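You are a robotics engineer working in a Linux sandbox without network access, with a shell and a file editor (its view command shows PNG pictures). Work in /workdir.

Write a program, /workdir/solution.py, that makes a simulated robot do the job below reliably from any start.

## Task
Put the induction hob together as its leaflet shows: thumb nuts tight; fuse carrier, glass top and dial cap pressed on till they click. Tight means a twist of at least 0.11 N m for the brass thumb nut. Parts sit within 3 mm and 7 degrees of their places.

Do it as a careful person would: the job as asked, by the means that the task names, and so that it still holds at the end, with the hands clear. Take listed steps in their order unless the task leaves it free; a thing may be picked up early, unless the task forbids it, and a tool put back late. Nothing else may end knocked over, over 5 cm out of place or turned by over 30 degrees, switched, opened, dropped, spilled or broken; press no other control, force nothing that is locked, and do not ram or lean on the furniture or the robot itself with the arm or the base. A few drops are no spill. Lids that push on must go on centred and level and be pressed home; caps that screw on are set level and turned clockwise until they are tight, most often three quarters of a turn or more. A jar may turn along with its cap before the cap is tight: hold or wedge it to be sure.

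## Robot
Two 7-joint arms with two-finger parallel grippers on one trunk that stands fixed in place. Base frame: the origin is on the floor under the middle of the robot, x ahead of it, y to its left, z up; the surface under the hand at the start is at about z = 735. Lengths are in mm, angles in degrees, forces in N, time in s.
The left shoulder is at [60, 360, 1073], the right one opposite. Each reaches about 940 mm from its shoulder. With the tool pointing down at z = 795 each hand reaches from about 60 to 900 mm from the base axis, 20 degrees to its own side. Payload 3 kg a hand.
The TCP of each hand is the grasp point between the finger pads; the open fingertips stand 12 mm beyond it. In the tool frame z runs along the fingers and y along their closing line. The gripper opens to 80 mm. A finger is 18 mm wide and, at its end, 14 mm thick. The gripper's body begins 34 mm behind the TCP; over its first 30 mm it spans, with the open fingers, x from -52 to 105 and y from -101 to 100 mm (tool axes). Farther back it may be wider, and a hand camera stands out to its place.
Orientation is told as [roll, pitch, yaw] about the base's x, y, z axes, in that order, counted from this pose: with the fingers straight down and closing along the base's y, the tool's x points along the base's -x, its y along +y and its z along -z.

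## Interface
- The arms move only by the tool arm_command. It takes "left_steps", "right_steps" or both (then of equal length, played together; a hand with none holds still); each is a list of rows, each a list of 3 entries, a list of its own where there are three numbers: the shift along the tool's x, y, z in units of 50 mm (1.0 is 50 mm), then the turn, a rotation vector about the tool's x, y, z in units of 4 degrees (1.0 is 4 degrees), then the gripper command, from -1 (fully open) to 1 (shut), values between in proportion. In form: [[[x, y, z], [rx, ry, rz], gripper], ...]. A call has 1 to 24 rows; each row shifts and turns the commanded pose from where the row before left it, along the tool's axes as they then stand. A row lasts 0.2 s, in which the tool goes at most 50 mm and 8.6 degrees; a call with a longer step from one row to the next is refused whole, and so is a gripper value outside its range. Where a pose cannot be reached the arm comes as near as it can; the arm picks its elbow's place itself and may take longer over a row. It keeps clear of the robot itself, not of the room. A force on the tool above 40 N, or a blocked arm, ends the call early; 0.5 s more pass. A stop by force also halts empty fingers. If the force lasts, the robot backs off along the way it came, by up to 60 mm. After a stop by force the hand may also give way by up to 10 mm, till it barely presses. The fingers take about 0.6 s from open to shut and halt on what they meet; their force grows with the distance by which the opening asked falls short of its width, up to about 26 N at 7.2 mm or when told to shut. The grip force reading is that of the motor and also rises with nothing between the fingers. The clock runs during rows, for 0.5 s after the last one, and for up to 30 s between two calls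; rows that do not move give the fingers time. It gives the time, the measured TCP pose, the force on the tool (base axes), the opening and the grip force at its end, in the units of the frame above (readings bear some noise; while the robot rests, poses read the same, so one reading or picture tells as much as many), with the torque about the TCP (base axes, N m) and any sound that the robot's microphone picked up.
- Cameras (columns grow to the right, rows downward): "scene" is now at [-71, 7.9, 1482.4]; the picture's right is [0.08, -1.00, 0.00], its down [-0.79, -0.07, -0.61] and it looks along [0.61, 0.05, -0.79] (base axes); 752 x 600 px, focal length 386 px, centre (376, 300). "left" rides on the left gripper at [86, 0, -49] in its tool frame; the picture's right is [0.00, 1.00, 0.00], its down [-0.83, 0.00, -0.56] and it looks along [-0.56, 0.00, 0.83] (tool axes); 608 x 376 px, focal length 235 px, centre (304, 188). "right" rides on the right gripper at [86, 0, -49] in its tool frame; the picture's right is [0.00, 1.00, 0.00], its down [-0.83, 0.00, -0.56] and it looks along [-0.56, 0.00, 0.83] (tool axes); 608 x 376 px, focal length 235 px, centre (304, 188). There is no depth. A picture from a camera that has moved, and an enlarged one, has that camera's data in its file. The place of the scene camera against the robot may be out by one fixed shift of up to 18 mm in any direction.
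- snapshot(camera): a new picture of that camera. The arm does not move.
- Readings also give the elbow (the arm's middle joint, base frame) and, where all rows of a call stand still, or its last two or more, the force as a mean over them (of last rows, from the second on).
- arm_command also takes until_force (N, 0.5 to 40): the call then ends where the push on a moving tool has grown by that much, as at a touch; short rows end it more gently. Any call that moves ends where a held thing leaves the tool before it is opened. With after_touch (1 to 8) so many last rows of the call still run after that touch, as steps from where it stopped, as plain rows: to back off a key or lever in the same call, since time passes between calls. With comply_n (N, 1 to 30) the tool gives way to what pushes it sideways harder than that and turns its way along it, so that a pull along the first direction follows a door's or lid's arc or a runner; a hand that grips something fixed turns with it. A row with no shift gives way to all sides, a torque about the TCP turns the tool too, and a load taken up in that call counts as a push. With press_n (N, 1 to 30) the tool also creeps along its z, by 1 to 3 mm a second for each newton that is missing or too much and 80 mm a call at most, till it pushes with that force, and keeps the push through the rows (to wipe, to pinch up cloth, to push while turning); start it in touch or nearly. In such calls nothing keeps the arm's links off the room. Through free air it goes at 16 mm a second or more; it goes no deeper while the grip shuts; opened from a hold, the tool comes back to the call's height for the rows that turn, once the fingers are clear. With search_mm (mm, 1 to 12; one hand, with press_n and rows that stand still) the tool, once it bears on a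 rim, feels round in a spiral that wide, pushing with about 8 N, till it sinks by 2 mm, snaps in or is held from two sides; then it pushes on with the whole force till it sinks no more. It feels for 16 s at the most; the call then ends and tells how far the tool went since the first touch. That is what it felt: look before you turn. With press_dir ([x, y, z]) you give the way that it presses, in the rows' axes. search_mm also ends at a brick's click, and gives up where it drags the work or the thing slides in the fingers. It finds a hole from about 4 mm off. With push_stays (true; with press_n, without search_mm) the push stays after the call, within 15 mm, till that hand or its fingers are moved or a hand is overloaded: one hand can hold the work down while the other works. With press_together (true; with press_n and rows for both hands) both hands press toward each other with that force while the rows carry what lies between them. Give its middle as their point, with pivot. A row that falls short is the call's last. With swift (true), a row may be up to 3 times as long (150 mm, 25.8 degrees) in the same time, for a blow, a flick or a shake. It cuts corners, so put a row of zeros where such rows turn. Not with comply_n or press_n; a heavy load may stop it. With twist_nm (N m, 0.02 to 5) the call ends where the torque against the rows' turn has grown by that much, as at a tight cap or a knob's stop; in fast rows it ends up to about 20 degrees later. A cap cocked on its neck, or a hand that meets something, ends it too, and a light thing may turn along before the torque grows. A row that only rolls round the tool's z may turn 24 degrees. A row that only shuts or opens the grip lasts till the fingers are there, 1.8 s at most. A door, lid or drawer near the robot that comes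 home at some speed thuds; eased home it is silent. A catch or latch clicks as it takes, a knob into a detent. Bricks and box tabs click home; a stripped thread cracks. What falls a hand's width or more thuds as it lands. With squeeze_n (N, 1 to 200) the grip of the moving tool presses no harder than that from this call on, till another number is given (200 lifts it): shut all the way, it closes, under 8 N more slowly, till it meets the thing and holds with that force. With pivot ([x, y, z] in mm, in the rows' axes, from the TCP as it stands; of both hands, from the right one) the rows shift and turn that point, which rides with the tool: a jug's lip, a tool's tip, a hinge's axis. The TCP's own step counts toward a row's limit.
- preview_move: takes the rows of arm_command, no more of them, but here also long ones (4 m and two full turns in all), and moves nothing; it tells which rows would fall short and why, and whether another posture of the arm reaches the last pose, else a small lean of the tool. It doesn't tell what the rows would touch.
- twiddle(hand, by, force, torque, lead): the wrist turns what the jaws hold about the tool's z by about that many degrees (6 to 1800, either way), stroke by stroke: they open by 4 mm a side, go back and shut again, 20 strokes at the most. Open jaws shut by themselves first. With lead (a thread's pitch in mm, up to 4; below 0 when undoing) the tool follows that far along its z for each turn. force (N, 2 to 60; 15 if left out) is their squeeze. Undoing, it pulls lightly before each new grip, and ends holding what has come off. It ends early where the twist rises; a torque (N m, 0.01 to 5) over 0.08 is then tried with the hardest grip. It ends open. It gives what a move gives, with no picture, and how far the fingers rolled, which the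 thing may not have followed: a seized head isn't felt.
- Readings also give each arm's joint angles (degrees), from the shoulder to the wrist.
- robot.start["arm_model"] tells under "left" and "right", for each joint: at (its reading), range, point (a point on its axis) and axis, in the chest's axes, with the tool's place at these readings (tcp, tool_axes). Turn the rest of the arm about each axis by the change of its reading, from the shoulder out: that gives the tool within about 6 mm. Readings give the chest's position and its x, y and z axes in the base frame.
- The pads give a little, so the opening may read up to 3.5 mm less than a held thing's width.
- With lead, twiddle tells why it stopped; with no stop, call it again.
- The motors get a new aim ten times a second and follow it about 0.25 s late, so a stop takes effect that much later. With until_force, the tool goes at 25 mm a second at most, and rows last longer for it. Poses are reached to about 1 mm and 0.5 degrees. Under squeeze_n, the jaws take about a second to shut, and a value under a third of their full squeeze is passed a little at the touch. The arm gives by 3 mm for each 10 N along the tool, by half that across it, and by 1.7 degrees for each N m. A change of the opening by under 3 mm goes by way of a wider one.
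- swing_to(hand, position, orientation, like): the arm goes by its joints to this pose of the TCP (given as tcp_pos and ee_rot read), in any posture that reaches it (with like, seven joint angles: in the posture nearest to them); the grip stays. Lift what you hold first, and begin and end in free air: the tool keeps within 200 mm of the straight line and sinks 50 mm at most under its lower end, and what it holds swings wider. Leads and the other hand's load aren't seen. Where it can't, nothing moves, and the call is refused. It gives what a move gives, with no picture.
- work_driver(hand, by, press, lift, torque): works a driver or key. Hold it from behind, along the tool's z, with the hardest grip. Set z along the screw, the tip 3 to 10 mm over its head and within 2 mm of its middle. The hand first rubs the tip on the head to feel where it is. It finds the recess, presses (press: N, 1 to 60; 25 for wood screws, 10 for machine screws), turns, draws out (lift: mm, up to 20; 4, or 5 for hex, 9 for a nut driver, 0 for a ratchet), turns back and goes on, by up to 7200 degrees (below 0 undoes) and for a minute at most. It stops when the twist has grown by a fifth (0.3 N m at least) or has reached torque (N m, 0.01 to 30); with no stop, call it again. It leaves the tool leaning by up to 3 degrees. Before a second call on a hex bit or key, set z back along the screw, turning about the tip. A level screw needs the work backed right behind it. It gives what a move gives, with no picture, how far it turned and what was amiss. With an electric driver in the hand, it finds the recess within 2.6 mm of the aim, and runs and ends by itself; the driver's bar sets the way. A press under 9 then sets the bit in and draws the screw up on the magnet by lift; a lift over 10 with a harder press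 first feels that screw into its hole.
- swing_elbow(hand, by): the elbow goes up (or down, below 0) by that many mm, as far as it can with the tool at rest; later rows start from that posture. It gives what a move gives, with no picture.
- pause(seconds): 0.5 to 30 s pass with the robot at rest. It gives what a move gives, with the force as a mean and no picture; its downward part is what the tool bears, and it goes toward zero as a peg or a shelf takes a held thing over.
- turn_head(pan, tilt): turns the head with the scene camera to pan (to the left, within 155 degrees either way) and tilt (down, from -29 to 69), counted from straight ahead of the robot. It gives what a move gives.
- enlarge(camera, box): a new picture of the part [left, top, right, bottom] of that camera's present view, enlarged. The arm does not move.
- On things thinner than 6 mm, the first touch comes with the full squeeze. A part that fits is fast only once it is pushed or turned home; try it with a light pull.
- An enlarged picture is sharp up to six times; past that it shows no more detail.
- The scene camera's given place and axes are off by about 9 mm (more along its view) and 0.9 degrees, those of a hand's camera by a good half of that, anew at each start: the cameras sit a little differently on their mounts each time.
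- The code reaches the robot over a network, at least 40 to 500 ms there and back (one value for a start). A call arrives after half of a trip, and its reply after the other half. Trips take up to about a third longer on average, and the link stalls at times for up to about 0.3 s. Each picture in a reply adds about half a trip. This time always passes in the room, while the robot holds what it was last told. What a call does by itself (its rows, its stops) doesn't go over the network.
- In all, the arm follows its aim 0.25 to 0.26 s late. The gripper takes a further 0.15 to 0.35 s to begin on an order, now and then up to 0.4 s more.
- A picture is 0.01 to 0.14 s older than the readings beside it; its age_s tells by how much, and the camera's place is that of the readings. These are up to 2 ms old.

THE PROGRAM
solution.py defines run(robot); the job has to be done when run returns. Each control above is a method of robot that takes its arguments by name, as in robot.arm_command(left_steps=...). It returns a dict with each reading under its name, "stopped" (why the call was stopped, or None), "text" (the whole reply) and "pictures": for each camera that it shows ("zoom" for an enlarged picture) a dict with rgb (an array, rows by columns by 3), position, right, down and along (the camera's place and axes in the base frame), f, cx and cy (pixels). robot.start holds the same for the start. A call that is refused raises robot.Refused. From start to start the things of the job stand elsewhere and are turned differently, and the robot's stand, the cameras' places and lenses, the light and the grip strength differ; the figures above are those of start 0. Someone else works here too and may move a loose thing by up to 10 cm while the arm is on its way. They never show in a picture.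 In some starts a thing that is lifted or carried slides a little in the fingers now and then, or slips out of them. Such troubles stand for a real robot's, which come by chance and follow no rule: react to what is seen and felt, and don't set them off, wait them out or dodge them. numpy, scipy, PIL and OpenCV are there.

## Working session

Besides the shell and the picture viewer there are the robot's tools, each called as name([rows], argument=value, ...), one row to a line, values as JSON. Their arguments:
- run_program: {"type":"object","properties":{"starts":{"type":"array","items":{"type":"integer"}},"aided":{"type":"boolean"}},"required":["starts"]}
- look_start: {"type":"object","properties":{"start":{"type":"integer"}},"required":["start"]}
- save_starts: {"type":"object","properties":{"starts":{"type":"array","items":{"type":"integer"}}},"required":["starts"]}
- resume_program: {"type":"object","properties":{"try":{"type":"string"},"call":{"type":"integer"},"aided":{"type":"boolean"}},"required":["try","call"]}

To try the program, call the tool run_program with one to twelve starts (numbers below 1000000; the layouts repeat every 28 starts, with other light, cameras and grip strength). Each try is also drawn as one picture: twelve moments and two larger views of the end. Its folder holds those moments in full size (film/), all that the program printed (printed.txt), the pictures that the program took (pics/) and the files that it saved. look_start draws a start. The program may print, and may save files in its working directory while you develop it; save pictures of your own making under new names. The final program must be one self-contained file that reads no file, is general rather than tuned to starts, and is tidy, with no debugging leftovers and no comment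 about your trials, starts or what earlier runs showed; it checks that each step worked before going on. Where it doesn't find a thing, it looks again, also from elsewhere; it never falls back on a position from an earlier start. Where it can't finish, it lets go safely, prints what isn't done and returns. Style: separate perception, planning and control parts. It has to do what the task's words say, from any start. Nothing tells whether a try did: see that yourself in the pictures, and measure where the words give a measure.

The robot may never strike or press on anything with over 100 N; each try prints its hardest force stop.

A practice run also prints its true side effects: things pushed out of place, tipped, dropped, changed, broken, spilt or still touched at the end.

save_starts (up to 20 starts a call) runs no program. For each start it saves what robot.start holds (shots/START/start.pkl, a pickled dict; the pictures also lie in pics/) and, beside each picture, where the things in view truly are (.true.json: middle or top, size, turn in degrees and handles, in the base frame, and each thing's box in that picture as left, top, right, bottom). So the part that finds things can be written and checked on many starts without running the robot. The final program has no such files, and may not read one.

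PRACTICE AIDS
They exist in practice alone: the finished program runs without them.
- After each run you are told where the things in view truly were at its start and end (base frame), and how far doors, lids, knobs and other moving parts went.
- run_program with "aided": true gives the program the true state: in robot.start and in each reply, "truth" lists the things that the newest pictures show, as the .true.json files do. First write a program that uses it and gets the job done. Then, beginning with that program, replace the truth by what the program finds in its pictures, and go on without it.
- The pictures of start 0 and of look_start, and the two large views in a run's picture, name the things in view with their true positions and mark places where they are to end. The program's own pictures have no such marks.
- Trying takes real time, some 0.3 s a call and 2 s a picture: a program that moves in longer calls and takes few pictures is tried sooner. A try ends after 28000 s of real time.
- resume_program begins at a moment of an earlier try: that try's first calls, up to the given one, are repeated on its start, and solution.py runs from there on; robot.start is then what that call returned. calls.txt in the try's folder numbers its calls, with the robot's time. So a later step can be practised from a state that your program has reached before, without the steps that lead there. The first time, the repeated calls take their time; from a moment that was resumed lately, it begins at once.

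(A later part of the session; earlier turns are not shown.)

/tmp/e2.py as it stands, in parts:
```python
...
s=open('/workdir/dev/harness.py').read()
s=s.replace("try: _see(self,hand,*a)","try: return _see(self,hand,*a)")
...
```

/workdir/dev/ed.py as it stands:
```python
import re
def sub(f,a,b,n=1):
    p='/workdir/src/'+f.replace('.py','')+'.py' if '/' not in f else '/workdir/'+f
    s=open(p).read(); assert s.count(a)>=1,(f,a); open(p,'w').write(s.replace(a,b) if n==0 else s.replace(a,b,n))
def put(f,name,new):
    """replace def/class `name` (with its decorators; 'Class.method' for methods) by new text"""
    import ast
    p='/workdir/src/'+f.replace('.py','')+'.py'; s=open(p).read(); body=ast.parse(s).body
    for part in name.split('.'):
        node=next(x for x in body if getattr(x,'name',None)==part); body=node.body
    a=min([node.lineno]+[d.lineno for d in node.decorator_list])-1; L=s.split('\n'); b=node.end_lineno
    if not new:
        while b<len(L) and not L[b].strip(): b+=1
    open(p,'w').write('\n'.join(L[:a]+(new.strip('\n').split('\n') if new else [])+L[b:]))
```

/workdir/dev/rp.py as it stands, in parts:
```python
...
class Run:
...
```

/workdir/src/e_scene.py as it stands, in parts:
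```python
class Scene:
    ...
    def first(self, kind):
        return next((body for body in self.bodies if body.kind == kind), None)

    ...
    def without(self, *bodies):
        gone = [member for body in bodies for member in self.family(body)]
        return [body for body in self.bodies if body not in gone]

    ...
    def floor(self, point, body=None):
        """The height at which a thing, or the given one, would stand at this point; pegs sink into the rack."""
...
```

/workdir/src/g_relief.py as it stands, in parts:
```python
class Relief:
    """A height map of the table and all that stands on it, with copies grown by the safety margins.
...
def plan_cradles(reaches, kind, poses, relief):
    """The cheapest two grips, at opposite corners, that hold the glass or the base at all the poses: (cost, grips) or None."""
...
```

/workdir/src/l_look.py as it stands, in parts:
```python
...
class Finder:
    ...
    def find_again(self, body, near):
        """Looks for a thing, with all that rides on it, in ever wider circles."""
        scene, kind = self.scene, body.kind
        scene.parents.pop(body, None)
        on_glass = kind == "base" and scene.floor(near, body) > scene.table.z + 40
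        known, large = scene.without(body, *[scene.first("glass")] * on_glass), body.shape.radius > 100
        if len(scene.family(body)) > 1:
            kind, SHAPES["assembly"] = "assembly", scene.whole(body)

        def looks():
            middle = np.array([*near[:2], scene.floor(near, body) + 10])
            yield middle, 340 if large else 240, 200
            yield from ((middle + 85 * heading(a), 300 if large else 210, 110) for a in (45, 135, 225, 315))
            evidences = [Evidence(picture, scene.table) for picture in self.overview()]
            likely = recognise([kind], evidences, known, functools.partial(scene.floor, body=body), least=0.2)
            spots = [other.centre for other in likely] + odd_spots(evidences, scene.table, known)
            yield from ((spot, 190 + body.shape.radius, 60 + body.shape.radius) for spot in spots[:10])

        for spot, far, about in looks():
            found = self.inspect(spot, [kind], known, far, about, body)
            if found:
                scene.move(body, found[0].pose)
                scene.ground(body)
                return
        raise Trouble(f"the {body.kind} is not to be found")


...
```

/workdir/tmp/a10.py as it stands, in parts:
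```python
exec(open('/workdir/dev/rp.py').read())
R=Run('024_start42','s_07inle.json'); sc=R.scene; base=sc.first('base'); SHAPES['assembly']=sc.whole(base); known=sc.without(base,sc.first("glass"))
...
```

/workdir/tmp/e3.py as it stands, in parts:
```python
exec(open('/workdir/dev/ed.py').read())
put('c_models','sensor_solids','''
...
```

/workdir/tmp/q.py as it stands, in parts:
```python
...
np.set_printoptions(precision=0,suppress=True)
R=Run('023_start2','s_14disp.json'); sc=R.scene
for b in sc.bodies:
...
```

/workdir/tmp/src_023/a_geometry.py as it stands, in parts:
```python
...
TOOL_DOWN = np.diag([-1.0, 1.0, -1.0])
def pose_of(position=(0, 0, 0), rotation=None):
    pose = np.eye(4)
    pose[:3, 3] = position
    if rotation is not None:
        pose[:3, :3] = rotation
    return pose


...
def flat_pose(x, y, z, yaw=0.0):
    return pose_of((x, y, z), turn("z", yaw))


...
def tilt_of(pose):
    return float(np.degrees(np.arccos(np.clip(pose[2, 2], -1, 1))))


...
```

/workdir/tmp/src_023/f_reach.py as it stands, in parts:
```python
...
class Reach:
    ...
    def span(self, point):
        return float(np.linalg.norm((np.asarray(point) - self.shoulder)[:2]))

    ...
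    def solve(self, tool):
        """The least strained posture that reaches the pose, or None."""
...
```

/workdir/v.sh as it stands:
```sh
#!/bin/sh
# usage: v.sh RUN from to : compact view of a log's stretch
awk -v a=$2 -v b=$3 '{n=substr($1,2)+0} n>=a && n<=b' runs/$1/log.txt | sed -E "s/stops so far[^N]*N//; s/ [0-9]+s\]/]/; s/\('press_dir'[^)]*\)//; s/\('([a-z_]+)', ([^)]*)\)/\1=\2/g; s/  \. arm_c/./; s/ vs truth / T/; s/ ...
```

```bash
cd /workdir && python3 - <<'E'
exec(open('/workdir/dev/ed.py').read())
sub('l_look','''        on_glass = kind == "base" and scene.floor(near, body) > scene.table.z + 40
        known, large = scene.without(body, *[scene.first("glass")] * on_glass), body.shape.radius > 100
''','''        under = [scene.first("glass")] if kind == "base" and scene.floor(near, body) > scene.table.z + 40 else []
        known, large = scene.without(body, *under), body.shape.radius > 100
''')
E
W=190 ./v.sh 025_start40 722 764
```

```text
[725] fit key board 0.93 d -0.0 0.0 -0.0 0.0 0.0 -0.0
[725] fit display 0.95/0.96/0.84 d -0.4 -0.5 -0.1 0.1 -0.1 0.4
[725] error -> display 0.7 mm 0.4 deg T[-0. 0.2 0.1] yaw -0.1
[725] STATE 14disp
[725] mount -> None
[725] take PAIR base 496.3 42.0 793.8 -0.0 -0.1 -136.6 to 683.4 343.6 735.0 0.0 0.0 -136.7
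[730] fit base 0.88 d 0.3 0.1 0.1 0.2 -0.0 0.2
[730] fit base 0.87 d -0.3 -0.1 -0.0 0.0 -0.0 -0.0
[731] . l z 860.8 F [0.3, 0.3, 0.0] w 50.0 r z 869.4 F [-0.6, -0.1, -1.1] w 50.0 
[732] . until_force=8 l z 829.9 F [-0.5, -0.9, 0.5] w 50.0 r z 838.4 F [-0.4, -0.6, -0.1] w 50.0 
[733] . press_n=28.0 press_together=True l z 830.0 F [4.1, 23.8, 0.6] w 51.4 r z 837.9 F [-6.6, -28.1, 7.3] w 50.8 
[734] . l z 836.9 F [6.7, 25.5, -5.2] w 51.9 r z 842.3 F [-6.4, -24.9, -4.5] w 50.8 
[736] fit base 0.59 d -1.4 -1.4 -3.5 -0.7 -0.1 -0.4
[737] . l z 842.0 F [6.4, 24.9, -6.3] w 51.9 r z 847.8 F [-6.6, -23.6, -5.3] w 50.8 
[738] . l z 842.5 F [7.3, 24.2, -6.2] w 51.9 r z 848.5 F [-6.5, -25.3, -5.3] w 50.8 
[739] . l z 842.4 F [7.3, 24.4, -6.5] w 51.9 r z 848.3 F [-7.4, -25.9, -5.3] w 50.8 
[740] . l z 841.7 F [5.9, 26.0, -6.5] w 51.9 r z 849.2 F [-6.2, -25.4, -5.0] w 50.9 
[741] . l z 842.2 F [6.0, 25.3, -5.8] w 51.9 r z 849.1 F [-7.3, -25.5, -4.4] w 50.9 
[742] . l z 841.9 F [7.4, 26.6, -6.2] w 52.2 r z 848.6 F [-7.8, -26.0, -5.2] w 51.2 
[743] . l z 841.2 F [7.0, 25.4, -6.8] w 52.2 r z 848.6 F [-8.3, -25.8, -4.6] w 51.2 
[744] . l z 841.6 F [8.1, 26.0, -6.5] w 52.2 r z 849.1 F [-7.7, -26.2, -4.5] w 51.2 
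[745] . l z 841.3 F [6.6, 27.7, -7.1] w 52.0 r z 850.8 F [-7.7, -28.2, -5.4] w 51.0 
[746] . l z 840.9 F [8.2, 26.9, -5.9] w 52.1 r z 849.4 F [-7.3, -26.9, -5.0] w 51.1 
[747] . l z 812.1 F [8.1, 27.9, -6.7] w 52.6 r z 819.2 F [-7.7, -28.1, -4.7] w 51.1 
[748] . l z 791.0 F [6.8, 26.4, -6.8] w 52.5 r z 809.8 F [-7.3, -26.6, -3.6] w 51.1 right hand out of reach, approached as far as the arm can: row 2 (row 2: the arm is stretched; short by 10
[748] TROUBLE the hands were stopped with the base @ run run lower_base lay carry
[749] . l z 790.3 F [2.9, 10.3, -5.2] w 52.2 r z 811.0 F [-2.7, -9.7, -6.1] w 51.1 
[750] . l z 792.4 F [0.0, -0.5, -0.2] w 50.1 r z 815.5 F [-0.6, -1.1, 0.2] w 63.8 stopped in row 2 (right hand): the held thing left the tool; the commanded pose is now the measured one
[751] . l z 792.6 F [-0.3, -0.5, 0.6] w 50.1 r z 814.7 F [0.2, -0.1, -0.3] w 49.9 
[752] . l z 817.0 F [0.9, -0.2, -0.5] w 50.1 r z 839.4 F [-0.6, 1.3, 0.0] w 49.9 
[753] . l z 861.8 F [0.3, 0.3, -0.2] w 50.1 r z 884.4 F [-0.3, 0.4, 0.2] w 49.9 
[755] take PAIR base 683.4 343.6 747.0 0.0 0.0 -136.7 to 741.1 -192.4 735.0 0.0 0.0 -136.7
[762] FIT-FAIL base 0.32 d 0.2 -2.2 -2.0 0.1 0.0 -0.6
[762] TROUBLE the base is not where it was @ lower_base lay take confirm
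[764] find_again base [683. 344. 773.]
[764] Traceback (most recent call last):
[764] cpu 109.203670744
```

```bash
cd /workdir && cat src/h_plan.py
```

```text
@dataclass(eq=False)
class Grip:
    """A tool pose in the frame of the thing that it holds.

    A thin thing may be met askew: the fingers turn it into line as they shut.
    """
    tool: np.ndarray
    handle: Handle
    skew: float = 0.0
    cost: float = 0.0

    @property
    def lean(self):
        return round(180 - tilt_of(self.tool))

    @property
    def entry(self):
        """The tool's pose before the fingers shut."""
        middle = pose_of((self.handle.x, self.handle.y, 0))
        return middle @ flat_pose(0, 0, 0, self.skew) @ inverse(middle) @ self.tool

    def opening(self, margin, skewed=True):
        skew = np.radians(abs(self.skew) * skewed)
        return min(80.0, self.handle.width / np.cos(skew) + 28 * np.tan(skew) + 2 * margin)


PAD = np.array([(x, 0, z) for x in spaced(-9, 9, 1) for z in spaced(-6, 12.2, 1)])


@functools.lru_cache(maxsize=None)
def grips_of(kind):
    """All grips on a thing's handles, with the tool leaning about its closing line; the best first."""
    found = []
    for rank, handle in enumerate(HANDLES[kind]):
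        bearings = range(0, 360, 30) if handle.closing is None else (handle.closing, handle.closing + 180)
        skews = (0, 22, -22, 44, -44) if handle.width < 5 and kind != "base" else (0,)
        for closing, lean, skew in itertools.product(bearings, (0, 10, -10, 19, -19, 28, -28, 38, 47), skews):
            rotation = turn("z", closing - 90) @ turn("y", lean) @ TOOL_DOWN
            pad = PAD @ rotation.T
            height = handle.tips - pad[:, 2].min() + 0.5
            middle = pad[pad[:, 2] + height < handle.top].mean(0)
            cost = 0.25 * rank + abs(lean) / (30 if handle.closing is not None else 18) + abs(skew) / 15
            grip = Grip(pose_of((handle.x - middle[0], handle.y - middle[1], height), rotation), handle, skew, cost)
            if SHAPES[kind].gap(apply(grip.entry, hand_points(round(grip.opening(2))))).min() > 0:
                found.append(grip)
    return sorted(found, key=lambda grip: grip.cost)


def holds_of(reaches, kind, lean=90):
    """Each arm with each grip on a thing, the best grips first."""
    return [(reach, grip) for grip in grips_of(kind) if grip.lean <= lean for reach in reaches]


def taking(reach, grip, pose, relief):
    """The cost of taking a thing, and the opening to come with; None where it is not possible."""
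    for margin, cost in ((6, 0), (3, 0.4)):
        found = stance(reach, pose @ grip.entry, grip.opening(margin), relief)
        if found:
            return found.cost + cost, grip.opening(margin)
    return None


def setting(reach, grip, goals, relief):
    """The cost of setting a thing down at the easiest of the goals, and that goal; None where it is not possible."""
    options = []
    for goal in goals:
        found = stance(reach, raised(goal, grip.handle.short) @ grip.tool, grip.opening(2, False), relief)
        if found:
            middle, eye = apply(goal, (grip.handle.x, grip.handle.y, grip.handle.tips)), apply(found.tool, CAMERA_IN_TOOL[:3, 3])
            blind = relief.headroom(np.linspace(middle, eye + 20 * UP, 60)[5:], 1) < 0
            options.append((found.cost + 0.8 * blind, goal))
    return min(options, key=lambda option: option[0], default=None)


def can_take(holds, pose, relief):
    return any(taking(reach, grip, pose, relief) for reach, grip in holds)


@dataclass
class Carry:
    """One hand takes a thing with one grip and sets it down at a goal."""
    reach: Reach
    grip: Grip
    goal: np.ndarray
    cost: float


def plan_carry(holds, pose, goals, relief, later=None):
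    """The cheapest carry from a pose (None for a thing in hand) to one of the goals; later is the relief there."""
    best = None
    for reach, grip in holds:
        if best and grip.cost + 0.4 > best.cost:
            break
        taken = (0.0,) if pose is None else taking(reach, grip, pose, relief)
        there = taken and setting(reach, grip, goals, later or relief)
        if there and (best is None or grip.cost + taken[0] + there[0] < best.cost):
            best = Carry(reach, grip, there[1], grip.cost + taken[0] + there[0])
    return best


def onward(holds, goals, relief):
    """The best of the holds with which a thing can be set down at one of the goals."""
    return list(itertools.islice((hold for hold in holds if setting(*hold, goals, relief)), 30))


def slides():
    """Ways in which a load may have slid and turned between the pads, the likeliest first."""
    ways = ((0, 2.5, 0), (0, 5.5, 0), (3, 0, 0), (3, 3.5, 0), (0, -3, 0), (0, 8.5, 0), (3, 7, 0), (6, 2, 0),
            (0, 1, 10), (0, 5, 10), (0, 2, 22), (0, 6, 22))
    return [pose_of((sign * x, 0, z), turn("y", sign * tilt)) for x, z, tilt in ways for sign in (1, -1)[:1 + bool(x or tilt)]]


def misses():
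    """Offsets with which to try a seat, should the part not go in where it was seen."""
    return [0 * UP] * 2 + [heading(angle) for angle in range(45, 360, 90)]


def plan_press(reaches, body, relief, present=None):
    """An arm and a pose at which its shut fingers touch the top of a thing; None if there is none."""
    handle = HANDLES[body.kind][0]
    point, options = apply(body.pose, (handle.x, handle.y, handle.top)), []
    for reach, roll, lean in itertools.product(reaches, range(0, 360, 30), (0, 12, 24)):
        outward = bearing(point - reach.shoulder)
        rotation = turn("z", outward) @ turn("y", -lean) @ turn("z", yaw_of(body.pose) + roll - outward) @ TOOL_DOWN
        tips = np.array(list(itertools.product((-9, 9), (-14, 14), (12.2,)))) @ rotation.T
        tool = pose_of(point - tips[tips[:, 2] < tips[:, 2].min() + 1].mean(0), rotation)
        found = stance(reach, raised(tool, 3 + body.shape.radius * np.radians(tilt_of(body.pose))), 0, relief)
        if found:
            away = 0 if present is None else distance(tool, present) / 200 + angle_between(tool, present) / 200
            options.append((found.cost + lean / 10 + away, reach, tool))
    return min(options, key=lambda option: option[0])[1:] if options else None


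def free_poses(hull, relief, yaws, price):
    """Poses on the table at which a hull has room, with unlike ones first by their price and their room."""
    table = relief.table
    spots = table.grid(12, 20)
    clear = cv2.distanceTransform(np.uint8(relief.tenths <= 0), cv2.DIST_L2, 5)
    hull = hull[ConvexHull(hull[:, :2]).vertices] * (1, 1, 0)
    rim = np.linspace(hull, np.roll(hull, 1, 0), 1 + 48 // len(hull), endpoint=False).reshape(-1, 3)
    foot = np.vstack([rim, 0.8 * rim, 0.6 * rim, 0.35 * rim[::2], 0 * rim[:1]])
    rooms = []
    for yaw in yaws:
        points = spots[:, None] + foot @ turn("z", yaw).T
        cells = np.clip(np.round(apply(relief.to_cells, points)[..., :2]).astype(int), 0, np.subtract(clear.shape, 1))
        rooms.append(np.minimum(clear[cells[..., 0], cells[..., 1]], 2 * table.inset(points)).min(1))
    rooms = np.array(rooms)
    costs = np.where(rooms > 8, 30 / np.maximum(rooms, 1) + price(spots), np.inf)
    given = [[] for _ in yaws]
    for row, column in zip(*np.unravel_index(np.argsort(costs, axis=None), costs.shape)):
        if costs[row, column] == np.inf:
            return
        if all(np.linalg.norm(spots[column] - other) > 35 for other in given[row]):
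            given[row].append(spots[column])
            yield flat_pose(*spots[column], yaws[row])


def spans_of(reaches, spots):
    return np.array([np.linalg.norm((spots - reach.shoulder)[:, :2], axis=1) for reach in reaches])


def plan_staging(kind, holds, pose, relief, later, onward, attitude=np.eye(3)):
    """A carry to a free place on the table from where one of the onward holds can take the thing."""
    if pose is not None:
        holds = list(itertools.islice((hold for hold in holds if taking(*hold, pose, relief)), 10))

    def price(spots):
        spans = [spans_of({reach for reach, _ in group}, spots).min(0) for group in (holds, onward)]
        return sum(np.maximum(np.abs(span - 560) - 140, 0) / 60 for span in spans) + 40 / later.table.inset(spots).clip(1)

    lying, carries = pose_of((0, 0, -(SHAPES[kind].hull @ attitude[2]).min()), attitude), []
    yaws = range(0, 360, 90 if SYMMETRY.get(kind) == 0 and attitude[2, 2] == 1 else 30)
    places = free_poses(apply(lying, SHAPES[kind].hull), later, yaws, price) if holds and onward else ()
    for count, place in enumerate(itertools.islice(places, 400)):
        goal = place @ lying
        carry = plan_carry(holds, pose, [goal], relief, later)
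        after = carry and plan_carry(onward, goal, [goal], later)
        if after:
            carries.append((carry.cost + after.cost + count / 60, carry))
        if len(carries) > 7:
            break
    return min(carries, key=lambda item: item[0], default=(0, None))[1]


@functools.lru_cache(maxsize=None)
def clamping_faces(kind, axis):
    """Where the pads can bear when they close along one of a part's axes.

    Gives a frame with its y along that axis, a grid across it, and for each pair of faces their two heights
    and a map: 1 where both bear, and far below 0 where something stands in the way.
    """
    shape, frame, pairs = SHAPES[kind], np.roll(np.eye(3), axis - 1, 0), []
    grid = np.stack(np.meshgrid(*(np.arange(v.min() - 28, v.max() + 28, 0.5) for v in (shape.hull @ frame).T[::2]), indexing="ij"), -1)

    def gap(height):
        return shape.gap(np.insert(grid, 1, height, -1) @ frame.T)

    for low, high in {(round(c[:, axis].min(), 1), round(c[:, axis].max(), 1)) for c in (shape.hull, shape.bulk[0].corners)}:
        if high - low < 74:
            in_way = np.min([gap(y) for y in (low - 2, low - 8, high + 2, high + 8)], 0) < 1.5
            pairs.append((low, high, (np.maximum(gap(low + 0.25), gap(high - 0.25)) < 0) - 1000 * in_way))
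    return frame, grid, pairs


@functools.lru_cache(maxsize=None)
def turning_grips(kind, before, after):
    """Grips on a part that keep the hand off the table whichever of two of its directions points up."""
    shape, ups, found = SHAPES[kind], np.array([before, after]), []
    for axis in np.flatnonzero(np.abs(ups).max(0) < 0.15):
        frame, grid, pairs = clamping_faces(kind, axis)
        spots = grid[32:-32:3, 32:-32:3].reshape(-1, 2)
        for (low, high, face), side, angle in itertools.product(pairs, (0, 180), range(0, 360, 5)):
            rotation, hand = frame @ turn("y", angle) @ turn("z", side), hand_points(round(high - low + 6))
            places = np.insert(spots, 1, (low + high) / 2, 1) @ frame.T
            sunk = (hand @ rotation.T @ ups.T - 0.04 * np.abs(hand[:, :1])).min(0) - (shape.hull @ ups.T).min(0)
            clear = np.all(places @ ups.T + sunk > 1.2, 1) & np.all(ups @ rotation[:, 2] < -0.4)
            cells = np.round((spots[clear, None] + (PAD @ rotation.T @ frame)[:, ::2] - grid[0, 0]) / 0.5).astype(int)
            shares = face[cells[..., 0], cells[..., 1]].sum(1) / np.clip((face > 0).sum() / 4, 1, 250)
            if shares.max(initial=0) > 0.25:
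                best = (np.minimum(shares, 1) - np.linalg.norm(places[clear] - shape.centre, axis=1) / 100).argmax()
                tool, cost = pose_of(places[clear][best], rotation), 0.5 / min(shares[best], 1) + 2 + (ups @ rotation[:, 2]).sum()
                if shares[best] > 0.2 and shape.gap(apply(tool, hand)).min() > 1:
                    found.append(Grip(tool, Handle(0, 0, shape.centre[2], shape.high[2], high - low), 0, cost))
    return sorted(found, key=lambda grip: grip.cost)


@functools.lru_cache(maxsize=None)
def turnings(kind, before, goes):
    """The first goes that set a tipped part upright within so many: the grips for each, and the attitude to let go in.

    The part may be let go while it still leans, if it then falls the right way.
    """
    found = []
    for after in resting_ups(kind):
        angle = np.degrees(np.arccos(np.clip(np.dot(unit(before), unit(after)), -1, 1)))
        if 20 < angle < 125 and (after[2] > 0.75 or (goes > 1 and turnings(kind, after, goes - 1))):
            axis = unit(np.cross(after, before))
            for share in (0, 0.3, 0.5, 0.7):
                short = share * min(steadiness(kind, after, np.cross(unit(after), axis)), angle)
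                up = from_rotvec(np.radians(short) * axis) @ unit(after)
                grips = turning_grips(kind, before, tuple(up.round(3)))
                found += [(grips[0].cost + short / 40 + share, grips, attitude_of(up))] if grips else []
    return [option[1:] for option in sorted(found, key=lambda option: option[0])]


def plan_righting(reaches, body, relief):
    """A carry that turns a tipped part nearer to upright, or else brings it to where that can be done."""
    def holds(grips):
        return [(reach, grip) for grip in grips for reach in reaches]

    up = nearest_up(body.kind, body.pose)
    options = next(filter(None, (turnings(body.kind, up, goes) for goes in (1, 2, 3))), [])
    plans = [(holds(grips), holds(grips), attitude) for grips, attitude in options]
    plans += [(holds(turning_grips(body.kind, up, up)), holds(grips), attitude_of(unit(up))) for grips, _ in options[:2]]
    return next(filter(None, (plan_staging(body.kind, now, body.pose, relief, relief, then, attitude)
                              for now, then, attitude in plans)), None)


def plan_stand(reaches, base, glass, relief):
    """A free place on the table to which both hands can carry the base, and where glass and cap can be put on."""
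    seats = {seat.kind: seat for seat in LEAFLET}
    caps, bare = holds_of(reaches, "cap", 0)[:8], Relief(relief.table, [body for body in relief.bodies if body.kind != "glass"])
    corners = np.array([(1, 1, 0), (1, -1, 0), (-1, 1, 0), (-1, -1, 0)]) * SHAPES["glass"].high

    def price(spots):
        spans = spans_of(reaches, spots)
        return (np.maximum(spans - 600, 0).sum(0) / 60 + np.maximum(420 - spans, 0).sum(0) / 40
                + np.linalg.norm((spots - glass[:3, 3])[:, :2], axis=1) / 300)

    def within_reach(goal):
        left, right = spans_of(reaches, apply(goal, corners))
        return np.maximum(left, right[::-1]).min() < 880

    plans = []
    yaws = yaw_of(glass) + np.array([0, -15, 15, -30, 30, -45, 45, -65, 65, -90, 90])
    for count, goal in enumerate(filter(within_reach, free_poses(SHAPES["glass"].hull, relief, yaws, price))):
        on_top = goal @ seats["glass"].pose
        first = plan_cradles(reaches, "base", [base, goal], relief)
        second = first and plan_cradles(reaches, "glass", [glass, on_top], bare)
        if second and plan_carry(caps, None, seats["cap"].poses(on_top), relief):
            plans.append((first[0] + second[0] + count / 40 + abs(wrap(yaw_of(goal) - yaw_of(glass))) / 60, goal))
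        if len(plans) > 5 or count > (20 if plans else 80):
            break
    return min(plans, key=lambda plan: plan[0], default=(0, None))[1]


def glass_on_rest(rest, shift, relief):
    """The pose of the glass when it is set down that far along its rest; one end may come to lie on the base."""
    half, bars = SHAPES["glass"].high, SHAPES["rest"].high
    corners = np.array([(1, 1, 0), (1, -1, 0), (-1, -1, 0), (-1, 1, 0)]) * (half - 1)
    rim = np.linspace(corners, np.roll(corners, 1, 0), 200).reshape(-1, 3)
    hinge = rest @ pose_of((-np.sign(shift) * bars[0], 0, bars[2]))
    for tilt in np.arange(0, 6, 0.2):
        pose = hinge @ pose_of(rotation=turn("y", -np.sign(shift) * tilt)) @ inverse(hinge) @ rest @ pose_of((shift, 0, bars[2]))
        if relief.headroom(apply(pose, rim), 0) > -0.8:
            return pose
    return None


def plan_view(reach, point, far, relief, present, facing=None, slant=0.0, lowest=0.0):
    """A stance from which the hand's camera, about that far away, has the point in the middle of its view."""
    outward, options = bearing(point - reach.shoulder), []
    for back, roll, lean in itertools.product((0, 14, 28, 42), range(0, 360, 30), (14, 24, 34)):
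        sight = turn("z", outward) @ turn("y", -back)
        rotation = sight @ turn("z", roll) @ turn("y", lean) @ TOOL_DOWN
        tool = pose_of(point + far * sight[:, 2] - rotation @ CAMERA_IN_TOOL[:3, 3], rotation)
        turned = abs(wrap(roll - facing)) / 25 if facing is not None else angle_between(tool, present) / 150
        options.append((abs(back - slant) / 12 + (34 - lean) / 40 + turned, raised(tool, max(0.0, lowest - tool[2, 3]))))
    best = None
    for cost, tool in sorted(options, key=lambda option: option[0]):
        if best and cost > best.cost:
            break
        eye = apply(tool, CAMERA_IN_TOOL[:3, 3])
        if relief.headroom(apply(tool, hand_points(80)), 14) < 25:
            continue
        found = stance(reach, tool, 80, relief)
        if found and found.posture.slack > 6:
            found.cost += cost + 3 * any(b.hides(point[None], eye)[0] for b in relief.bodies if b.shape.radius > 150)
            best = found if best is None or found.cost < best.cost else best
    return best


def plan_route(reach, start, joints, goal, points, relief, level=False):
    """Up, round the shoulder and down again, as low as the points that ride with the tool allow.

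    Gives the poses, the posture over the goal, and whether the arm can follow the poses between.
    """
    floors = [relief.headroom(apply(pose, points), 14) for pose in (start, goal)]
    if distance(start, goal) < 60 and angle_between(start, goal) < 20 and min(floors) > 8:
        return [goal], reach.solve(goal), True
    for height in np.arange(min(start[2, 3], goal[2, 3]), relief.table.z + 460, 12):
        first, last = (raised(pose, max(0.0, height - pose[2, 3])) for pose in (start, goal))
        posture = reach.solve(last) if min(relief.headroom(apply(p, points), 14) for p in (first, last)) > 14 else None
        if posture is None:
            continue
        arc = reach.arc(first, joints, last, posture.joints, level)
        if all(relief.headroom(apply(pose, points), 14) > 14 for pose in arc):
            postures = [(pose, reach.solve(pose)) for pose in arc[::2]]
            if all(relief.headroom(arm_points(*pair), 14) > 0 for pair in postures if pair[1]):
                return [first, *arc, goal], posture, all(pair[1] for pair in postures)
    return None
```

```bash
cd /workdir && cat src/f_reach.py src/g_relief.py; python3 - <<'E'
import json
for l in open('/workdir/runs/025_start40/replies.jsonl'):
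    name,k,r=json.loads(l)
    if r['n'] in (733,746,747,748): print(r['n'],r['right_tcp_pos'],r['right_ee_rot'],r['right_joint angles'],r['right_elbow'],r['left_tcp_pos'],r['left_ee_rot'], r['text'][-400:] if r['n']==748 else '')
E
```

```text
# ======================================================================================
# Planning: what the arms reach and what the hands would touch
# ======================================================================================

CAMERA_IN_TOOL = pose_of((86, 0, -49), turn("y", -34.2) @ turn("z", 90))


@dataclass
class Posture:
    """An arm's joint angles for one pose of its tool, and how far they are from being strained."""
    joints: np.ndarray
    elbow: np.ndarray
    wrist: np.ndarray
    slack: float
    strain: float


class Reach:
    """Inverse kinematics of one arm, for postures with the elbow up."""
    UPPER, FORE, OFFSET, WRIST_SIDE, WRIST_BACK = 316.0, 384.0, 82.5, 88.0, 207.0

    def __init__(self, side, model, chest):
        self.sign = 1 if side == "right" else -1
        self.shoulder = np.add(chest, model["point"][0])
        self.limits = np.array(model["range"], float)
        self.barred = []  # poses that the arm has turned out not to reach

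    def span(self, point):
        return float(np.linalg.norm((np.asarray(point) - self.shoulder)[:2]))

    def polar(self, tool, joints):
        """A pose as span, bearing, height, lean and twist: the terms in which the arm moves smoothly."""
        outward = bearing(tool[:3, 3] - self.shoulder)
        lean = lean_of(tool)
        about = outward - self.sign * joints[6]
        twist = about + wrap(yaw_of(lean.T @ tool[:3, :3] @ TOOL_DOWN) - about)
        tip = turn("z", -outward) @ to_rotvec(lean)
        return np.array([self.span(tool[:3, 3]), outward, tool[2, 3], tip[0], tip[1], twist])

    def from_polar(self, polar):
        span, outward, z, *tip, twist = polar
        lean = from_rotvec(turn("z", outward) @ [*tip, 0])
        return pose_of((*(self.shoulder + span * heading(outward))[:2], z), lean @ turn("z", twist) @ TOOL_DOWN)

    def arc(self, start, start_joints, goal, goal_joints, level=False):
        """Poses round the shoulder, turning the way that the last joint allows; if level, a load does not tip."""
        a, b = self.polar(start, start_joints), self.polar(goal, goal_joints)
        count = int(max(distance(start, goal) / 42, (abs(b[5] - a[5]) + np.degrees(np.linalg.norm((b - a)[3:5]))) / 8))
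        shares = np.linspace(0, 1, count + 2)[1:]
        poses = [self.from_polar(a + share * (b - a)) for share in shares]
        if level:
            twist = b[5] - a[5] + wrap(yaw_of(goal[:3, :3] @ start[:3, :3].T) - b[5] + a[5])
            poses = [pose_of(pose[:3, 3], turn("z", share * twist) @ start[:3, :3]) for pose, share in zip(poses, shares)]
        return poses

    def solve(self, tool):
        """The least strained posture that reaches the pose, or None."""
        def dot(a, b):
            return (a * b).sum(-1)

        def swept(a, b, axis):
            return np.degrees(np.arctan2(dot(np.cross(a, b), axis), dot(a, b)))

        x, y, z = tool[:3, :3].T
        outward = tool[:3, 3] - self.shoulder
        roll = np.degrees(np.arctan2(outward @ y, -outward @ x)) + np.tile(np.arange(-120, 121, 6.0), 2)
        side = -np.outer(np.cos(np.radians(roll)), x) + np.outer(np.sin(np.radians(roll)), y)
        wrist = tool[:3, 3] - self.WRIST_BACK * z - self.WRIST_SIDE * side
        length = np.linalg.norm(self.shoulder - wrist, axis=1)
        home = (self.shoulder - wrist) / length[:, None]
        upper, fore = np.hypot(self.UPPER, self.OFFSET), np.hypot(self.FORE, self.OFFSET)
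        kink_upper, kink_fore = np.arctan2(self.OFFSET, self.UPPER), np.arctan2(self.OFFSET, self.FORE)
        at_wrist = np.arccos(np.clip((length ** 2 + fore ** 2 - upper ** 2) / (2 * length * fore), -1, 1))
        at_elbow = np.arccos(np.clip((upper ** 2 + fore ** 2 - length ** 2) / (2 * upper * fore), -1, 1))
        share = np.cos(at_wrist + kink_fore) / np.maximum(np.hypot(dot(home, side), home @ z), 1e-6)
        branch = np.repeat([1, -1], len(roll) // 2)
        bend = np.arctan2(-home @ z, -dot(home, side)) + branch * np.arccos(np.clip(share, -1, 1))
        back = -np.cos(bend)[:, None] * side - np.sin(bend)[:, None] * z
        hinge = unit(np.cross(home, back))
        elbow = wrist + fore * (np.cos(at_wrist)[:, None] * home + np.sin(at_wrist)[:, None] * np.cross(hinge, home))
        chord = unit(elbow - self.shoulder)
        arm = np.cos(kink_upper) * chord - np.sin(kink_upper) * np.cross(hinge, chord)
        ahead = np.where(dot(arm[:, :2], -home[:, :2]) >= 0, 1.0, -1.0)
        pan = np.arctan2(ahead * arm[:, 1], ahead * arm[:, 0])
        pitch_axis = np.stack([-np.sin(pan), np.cos(pan), 0 * pan], 1)
        joints = np.stack([
            self.sign * np.degrees(pan), ahead * np.degrees(np.arccos(arm[:, 2])),
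            self.sign * swept(pitch_axis, hinge, arm), np.degrees(np.pi - at_elbow + kink_upper + kink_fore),
            self.sign * swept(hinge, np.cross(side, z), -back), wrap(90 - np.degrees(bend) - 70) + 70,
            wrap(self.sign * roll - self.limits[6].mean()) + self.limits[6].mean()], 1)
        slack = np.minimum(joints - self.limits[:, 0], self.limits[:, 1] - joints).min(1)
        slack = np.minimum(slack, upper + fore - length)
        lifted = unit(elbow - wrist - dot(elbow - wrist, home)[:, None] * home)[:, 2]
        level = np.linalg.norm(home[:, :2], axis=1)
        swivel = np.degrees(np.arccos(np.clip(lifted / np.maximum(level, 0.3), -1, 1)))
        good = (np.abs(share) <= 1) & (slack > 0) & (swivel < 55) & (np.abs(joints[:, 4]) < 100)
        if not good.any():
            return None
        strain = np.where(good, swivel / 60 + np.abs(joints[:, 4]) / 200 + 3 * np.exp(-slack / 8), np.inf)
        best = strain.argmin()
        return Posture(joints[best], elbow[best], wrist[best], float(slack[best]), float(strain[best]))


def lean_of(tool):
    """The least rotation that takes a tool pointing straight down to this tool's direction."""
    axis = np.cross(-UP, tool[:3, 2])
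    return from_rotvec(unit(axis) * np.arctan2(np.linalg.norm(axis), -tool[2, 2]))



class Relief:
    """A height map of the table and all that stands on it, with copies grown by the safety margins.

    What lies round the table is not known: the hands stay high there, and never pass its far edge.
    Cover is the height up to which things not yet seen may stand on it.
    """
    MARGINS = (1, 3, 6, 14)
    OVERHANG = 160

    def __init__(self, table, bodies, cover=0.0):
        self.table, self.bodies = table, list(bodies)
        half = table.half + self.OVERHANG + 20
        self.to_cells = pose_of((*half, 0)) @ inverse(table.pose)
        self.tenths = np.full(np.int32(2 * half), 20000, np.int16)
        self._fill(table.outline(200, far=-5), table.z + max(cover, 110))
        self._fill(table.outline(self.OVERHANG, far=-5), table.z + cover)
        for top, points in sorted((prism for body in bodies for prism in self._prisms(body)), key=lambda p: p[0]):
            self._fill(points, top)
        self._grown = {0: self.tenths}

    @staticmethod
    def _prisms(body):
        for solid in body.shape.bulk:
            corners = apply(body.pose, solid.corners)
            if np.ptp(corners[:, 2]) < 60 or solid.round:
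                yield corners[:, 2].max(), corners
            else:
                points = apply(body.pose, np.vstack([solid.corners, solid.edges(2.0)[0]]))
                for z in np.arange(corners[:, 2].min(), corners[:, 2].max(), 4):
                    yield z + 4, points[np.abs(points[:, 2] - z - 2) < 3.5]

    def _fill(self, points, top):
        fill(self.tenths, apply(self.to_cells, points)[:, 1::-1], round(10 * (top - self.table.z)))

    def height(self, points, margin):
        if margin not in self._grown:
            kernel = cv2.getStructuringElement(cv2.MORPH_ELLIPSE if margin < 8 else cv2.MORPH_RECT, (2 * margin + 1,) * 2)
            self._grown[margin] = cv2.dilate(self.tenths, kernel)
        cells = np.clip(np.round(apply(self.to_cells, points)[..., :2]).astype(int), 0, np.subtract(self.tenths.shape, 1))
        return self.table.z + self._grown[margin][cells[..., 0], cells[..., 1]] / 10

    def headroom(self, points, margin):
        return float((points[:, 2] - self.height(points, margin)).min())

    def room(self, points, below=0.5):
        """The widest margin that the points keep to all sides; 0 where they would touch."""
        kept = 0
        for margin in self.MARGINS:
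            if self.headroom(points, margin) < below:
                break
            kept = margin
        return kept


def arm_points(tool, posture, rolled=0):
    """Points under the wrist and the forearm, which bulges along the wrist's axis; the wrist may be rolled round the tool."""
    wrist = apply(tool @ flat_pose(0, 0, 0, rolled) @ inverse(tool), posture.wrist)
    flange, bulge = apply(tool, (0, 0, -150)), 80 * unit(np.cross(tool[:3, 2], wrist - tool[:3, 3]))
    forearm = np.linspace(wrist, posture.elbow, 6)
    centres = np.vstack([flange, apply(tool, (0, 0, -207)), forearm, forearm[:2] + bulge, forearm[:2] - bulge])
    ball = np.array([heading(a) * np.cos(dip) - np.sin(dip) * UP for a in range(0, 360, 30) for dip in (0, 0.8)] + [-UP])
    return (centres[:, None] + 62 * ball).reshape(-1, 3)


@dataclass
class Stance:
    """A hand at a pose that it reaches without touching anything, and what that costs in risk."""
    tool: np.ndarray
    posture: Posture
    cost: float


def stance(reach, tool, opening, relief):
    """Judges a pose of a hand, for which the arm may pick a somewhat other posture; None where it is not possible."""
    span = reach.span(tool[:3, 3])
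    if not 285 < span < 915 or any(distance(tool, bar) < 50 and angle_between(tool, bar) < 25 for bar in reach.barred):
        return None
    room = relief.room(apply(tool, hand_points(round(opening))))
    posture = reach.solve(tool) if room else None
    if posture is None or posture.slack < 2:
        return None
    planned, *others = (relief.headroom(arm_points(tool, posture, rolled), 14) for rolled in (0, -22, 22))
    if planned < 0 or min(others) < -22:
        return None
    return Stance(tool, posture, posture.strain + 2.0 / room + max(0.0, 340 - span) / 30 + max(0.0, 15 - min(others)) / 25)


def arms_apart(one, other):
    lines = [np.vstack([np.linspace(s.tool[:3, 3], s.posture.wrist, 4), np.linspace(s.posture.wrist, s.posture.elbow, 6)])
             for s in (one, other)]
    return np.linalg.norm(lines[0][:, None] - lines[1], axis=-1).min() > 190


CRADLE_OPENING = 50
RIMS = {"glass": 31.0, "base": 44.0}


def cradle(half, corner, rotation, height):
    """The tool's pose, in a box's frame, at which its open pads straddle a corner down to that height."""
    pads = sorted((np.array(list(itertools.product((-9, 9), (side * CRADLE_OPENING / 2,), (-6.2, 11.8)))) @ rotation.T
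                   for side in (1, -1)), key=lambda pad: -corner[0] * pad[:, 0].mean())
    x, y = (corner[k] * (half[k] - (corner[k] * pads[k][:, k]).min()) for k in (0, 1))
    tips = [pads[k][(corner[k] * pads[k][:, k] + 0.01 * pads[k][:, 2]).argmin(), 2] for k in (0, 1)]
    return pose_of((x, y, height - np.mean(tips)), rotation)


def plan_cradles(reaches, kind, poses, relief):
    """The cheapest two grips, at opposite corners, that hold the glass or the base at all the poses: (cost, grips) or None."""
    half, rim = SHAPES[kind].high, RIMS[kind]

    def options(reach, corner):
        corners = [apply(pose, np.multiply(corner + (0,), half)) for pose in poses]
        farthest = int(np.argmax([reach.span(point) for point in corners]))
        if reach.span(corners[farthest]) > 895:
            return None
        outward = bearing(corners[farthest] - reach.shoulder) - yaw_of(poses[farthest])
        inward = bearing(corner) + 180
        found = []
        ways = (outward, outward + wrap(inward - outward) / 2)
        for depth, camera, lean, towards in itertools.product((20, 11.5), (0, 180), (0, 9, 18, 27), ways):
            cost = lean / 25 + camera / 120 + (20 - depth) / 10
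            if any(option[0] < cost + 0.4 for option in found):
                continue
            off = np.radians(towards - inward)
            if (lean == 0 and towards != outward) or lean * abs(np.sin(off)) > 15 or lean * np.cos(off) < -7:
                continue
            leaning = turn("z", towards) @ turn("y", -lean) @ turn("z", -towards)
            grip = cradle(half, corner, leaning @ turn("z", inward + camera) @ TOOL_DOWN, rim - depth)
            stances = []
            for pose in poses:
                stances.append(stance(reach, shifted(pose @ grip, -6 * pose[:3, :3] @ heading(inward)), CRADLE_OPENING, relief))
                if stances[-1] is None or reach.solve(pose @ grip) is None:
                    break
            else:
                if np.ptp([s.posture.joints[6] for s in stances]) < 170:
                    found.append((max(s.cost for s in stances) + cost, grip, stances))
        return min(found, key=lambda option: option[0], default=None)

    plans = []
    for corner in itertools.product((1, -1), repeat=2):
        left = options(reaches[0], corner)
        right = left and options(reaches[1], (-corner[0], -corner[1]))
        if right and all(map(arms_apart, left[2], right[2])):
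            plans.append((left[0] + right[0], (left[1], right[1])))
    return min(plans, key=lambda plan: plan[0], default=None)
733 [465.5, -119.9, 837.9] [0.7, 0.6, 89.3] [9.3, 14.2, 19.7, 142.1, -11.4, 25.8, -50.5] [207.7, -305.5, 1358.7] [526.3, 204.1, 830.0] [-0.1, 0.2, -90.7] 
746 [652.2, 182.2, 849.4] [-0.5, 1.0, 88.9] [36.9, 71.9, 15.8, 36.7, -16.8, 73.1, -41.9] [307.9, -148.5, 1093.4] [714.6, 505.2, 840.9] [0.5, -0.1, -90.5] 
747 [651.3, 181.4, 819.2] [-0.1, 1.3, 88.7] [38.0, 75.7, 13.9, 33.7, -15.2, 72.4, -42.4] [304.2, -143.2, 1068.1] [714.0, 504.3, 812.1] [0.3, 0.2, -90.5] 
748 [650.6, 181.2, 809.8] [0.2, 1.5, 89.0] [39.6, 79.1, 10.8, 28.2, -12.1, 74.3, -43.8] [301.0, -140.3, 1054.5] [713.6, 503.2, 791.0] [0.2, 0.0, -90.4] ]
right hand out of reach, approached as far as the arm can: row 2 (row 2: the arm is stretched; short by 10.0 mm and 0.0 degrees)
left joints allow a turn about the tool's z of: [130.0, -250.0]
right joints allow a turn about the tool's z of: [170.0, -170.0]
chest position: [0.2, 0.1, 1072.9]
chest axes: [[1.0, 0.0, -0.0002], [0.0, 1.0, -0.0001], [0.0002, 0.0001, 1.0]]
head pan, tilt: [7.7, 56.2]
```

```bash
cd /workdir && cat dev/rp.py; cat > tmp/a.py <<'E'
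exec(open('/workdir/dev/rp.py').read())
R=Run('025_start40','s_14disp.json')
sc=R.scene; base=sc.first('base')
goal=flat_pose(683.4,343.6,735,-136.7)
rel=Relief(sc.table,sc.without(base))
p=plan_cradles(R.reaches,'base',[base.pose,goal],rel)
print(p and p[0])
for r,g in zip(R.reaches,p[1]):
    t=goal@g; s=r.solve(t); print(t[:3,3].round(),tilt_of(t),s.joints.round(),s.slack, r.span(t[:3,3]))
r=R.reaches[1]
for z in (849,819,809,800,790,780,770):
    t=pose_of((651,181,z),Rotation.from_euler('xyz',[0,1.3,89],degrees=True).as_matrix()@TOOL_DOWN); s=r.solve(t); print(z,s and (s.joints.round(),s.slack))
print(r.limits)
E
python3 tmp/a.py
```

```text
exec(open('/workdir/dev/core.py').read())
def records(run):
    files=sorted(glob.glob(f'/workdir/runs/{run}/pics/*.png'),key=lambda f:int(os.path.basename(f).split('_')[0])); first=[f for f in files if os.path.basename(f).startswith('000_')]; files=[f for f in files if f not in first]; out=[]
    for line in open(f'/workdir/runs/{run}/replies.jsonl'):
        try: name,k,r=json.loads(line)
        except Exception: break
        for c,p in r['pictures'].items():
            if name=='start': p['file']=f'/workdir/runs/{run}/pics/000_{c}.png'
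            elif files: p['file']=files.pop(0)
        out.append((name,k,r))
    return out
def withrgb(p): return dict(p,rgb=cv2.imread(p['file'])[...,::-1].copy())
class Run:
    def __init__(self,run,state='s_survey.json'):
        self.R=records(run); self.start=self.R[0][2]; self.mounts={c:Mount() for c in('left','right','scene')}; self.shots=[]; rd=self.start; f=f'/workdir/runs/{run}/{state}'
        for n,(name,k,r) in enumerate(self.R):
            n=r.get('n',n)
            if 'left_tcp_pos' in r: rd=r
            if name in('snapshot','enlarge') and 'file' in list(r['pictures'].values())[0]: self.shots.append((n,name,k['camera'],list(r['pictures'].values())[0],rd))
        if os.path.exists(f):
            self.state=d=json.load(open(f)); self.scene=sc=Scene(Table(*map(np.array,d['table']))); sc.bodies=[Body(k,np.array(p)) for k,p,_ in d['bodies']]
            sc.parents={b:sc.bodies[r[2]] for b,r in zip(sc.bodies,d['bodies']) if r[2] is not None}
            for c,h in zip(('left','right'),d['hands']): self.mounts[c].offset=np.array(h[0]); self.mounts[c].bias=np.array(h[1])*(int(run[:3])>23)
            self.truth=d['truth']
        self.reaches=[Reach(s,self.start['arm_model'][s],self.start['chest position']) for s in('left','right')] if 'arm_model' in self.start else None
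    def pic(self,n):
        _,name,c,p,rd=next(s for s in self.shots if s[0]==n); q=Picture(withrgb(p),self.mounts[c]); q.n=n; q.cam=c; q.stated=shifted(q.stated,getattr(self.mounts[c],'bias',0*UP))
        if c!='scene': q.screens=[Body('hand',q.stated@inverse(CAMERA_IN_TOOL),hand_shape(round(rd[c+'_gripper_width'])))]
        return q
    def snaps(self): return [s[0] for s in self.shots if s[1]=='snapshot']
    def zooms(self): return [s[0] for s in self.shots if s[1]=='enlarge']
    def true(self,kind): return [t for t in self.truth if NAMES.get(t['name'])==kind]
def draw(pic,bodies,others=None):
    im=gam(pic.rgb[...,::-1],.7).copy()
    for b in bodies:
        m=EdgeMatch(b,pic,bodies if others is None else others,1.0)
        if len(m.pixels):
            for q,o in zip(m.pixels,m.misses(.7)[1]>.14): cv2.circle(im,(int(q[0]*16),int(q[1]*16)),9,(255,255,0) if o else (255,0,255),-1,cv2.LINE_AA,4)
    cv2.putText(im,str(getattr(pic,'n','')),(4,16),0,.55,(0,255,255),1); return im
3.0503155117843086
[715. 506. 771.] 180.0 [ -13.   46.   -0.   97.    0.   37. -104.] 52.9804381829005 671.2567794812334
[652. 181. 779.] 180.0 [ 42.  80.   0.  31.  -0.  69. -46.] 0.4776341927164367 801.6413397226743
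849 (array([ 43.,  71.,  -1.,  37.,   0.,  73., -46.]), 2.7106456347884205)
819 (array([ 43.,  75.,  -1.,  34.,   0.,  72., -46.]), 1.4319516055130634)
809 (array([ 43.,  77.,  -1.,  32.,   0.,  72., -46.]), 0.7278715762851107)
800 None
790 None
780 None
770 None
[[-164.  164.]
 [ -99.   99.]
 [-164.  164.]
 [   6.  174.]
 [-164.  164.]
 [ -33.  179.]
 [-209.  119.]]
```

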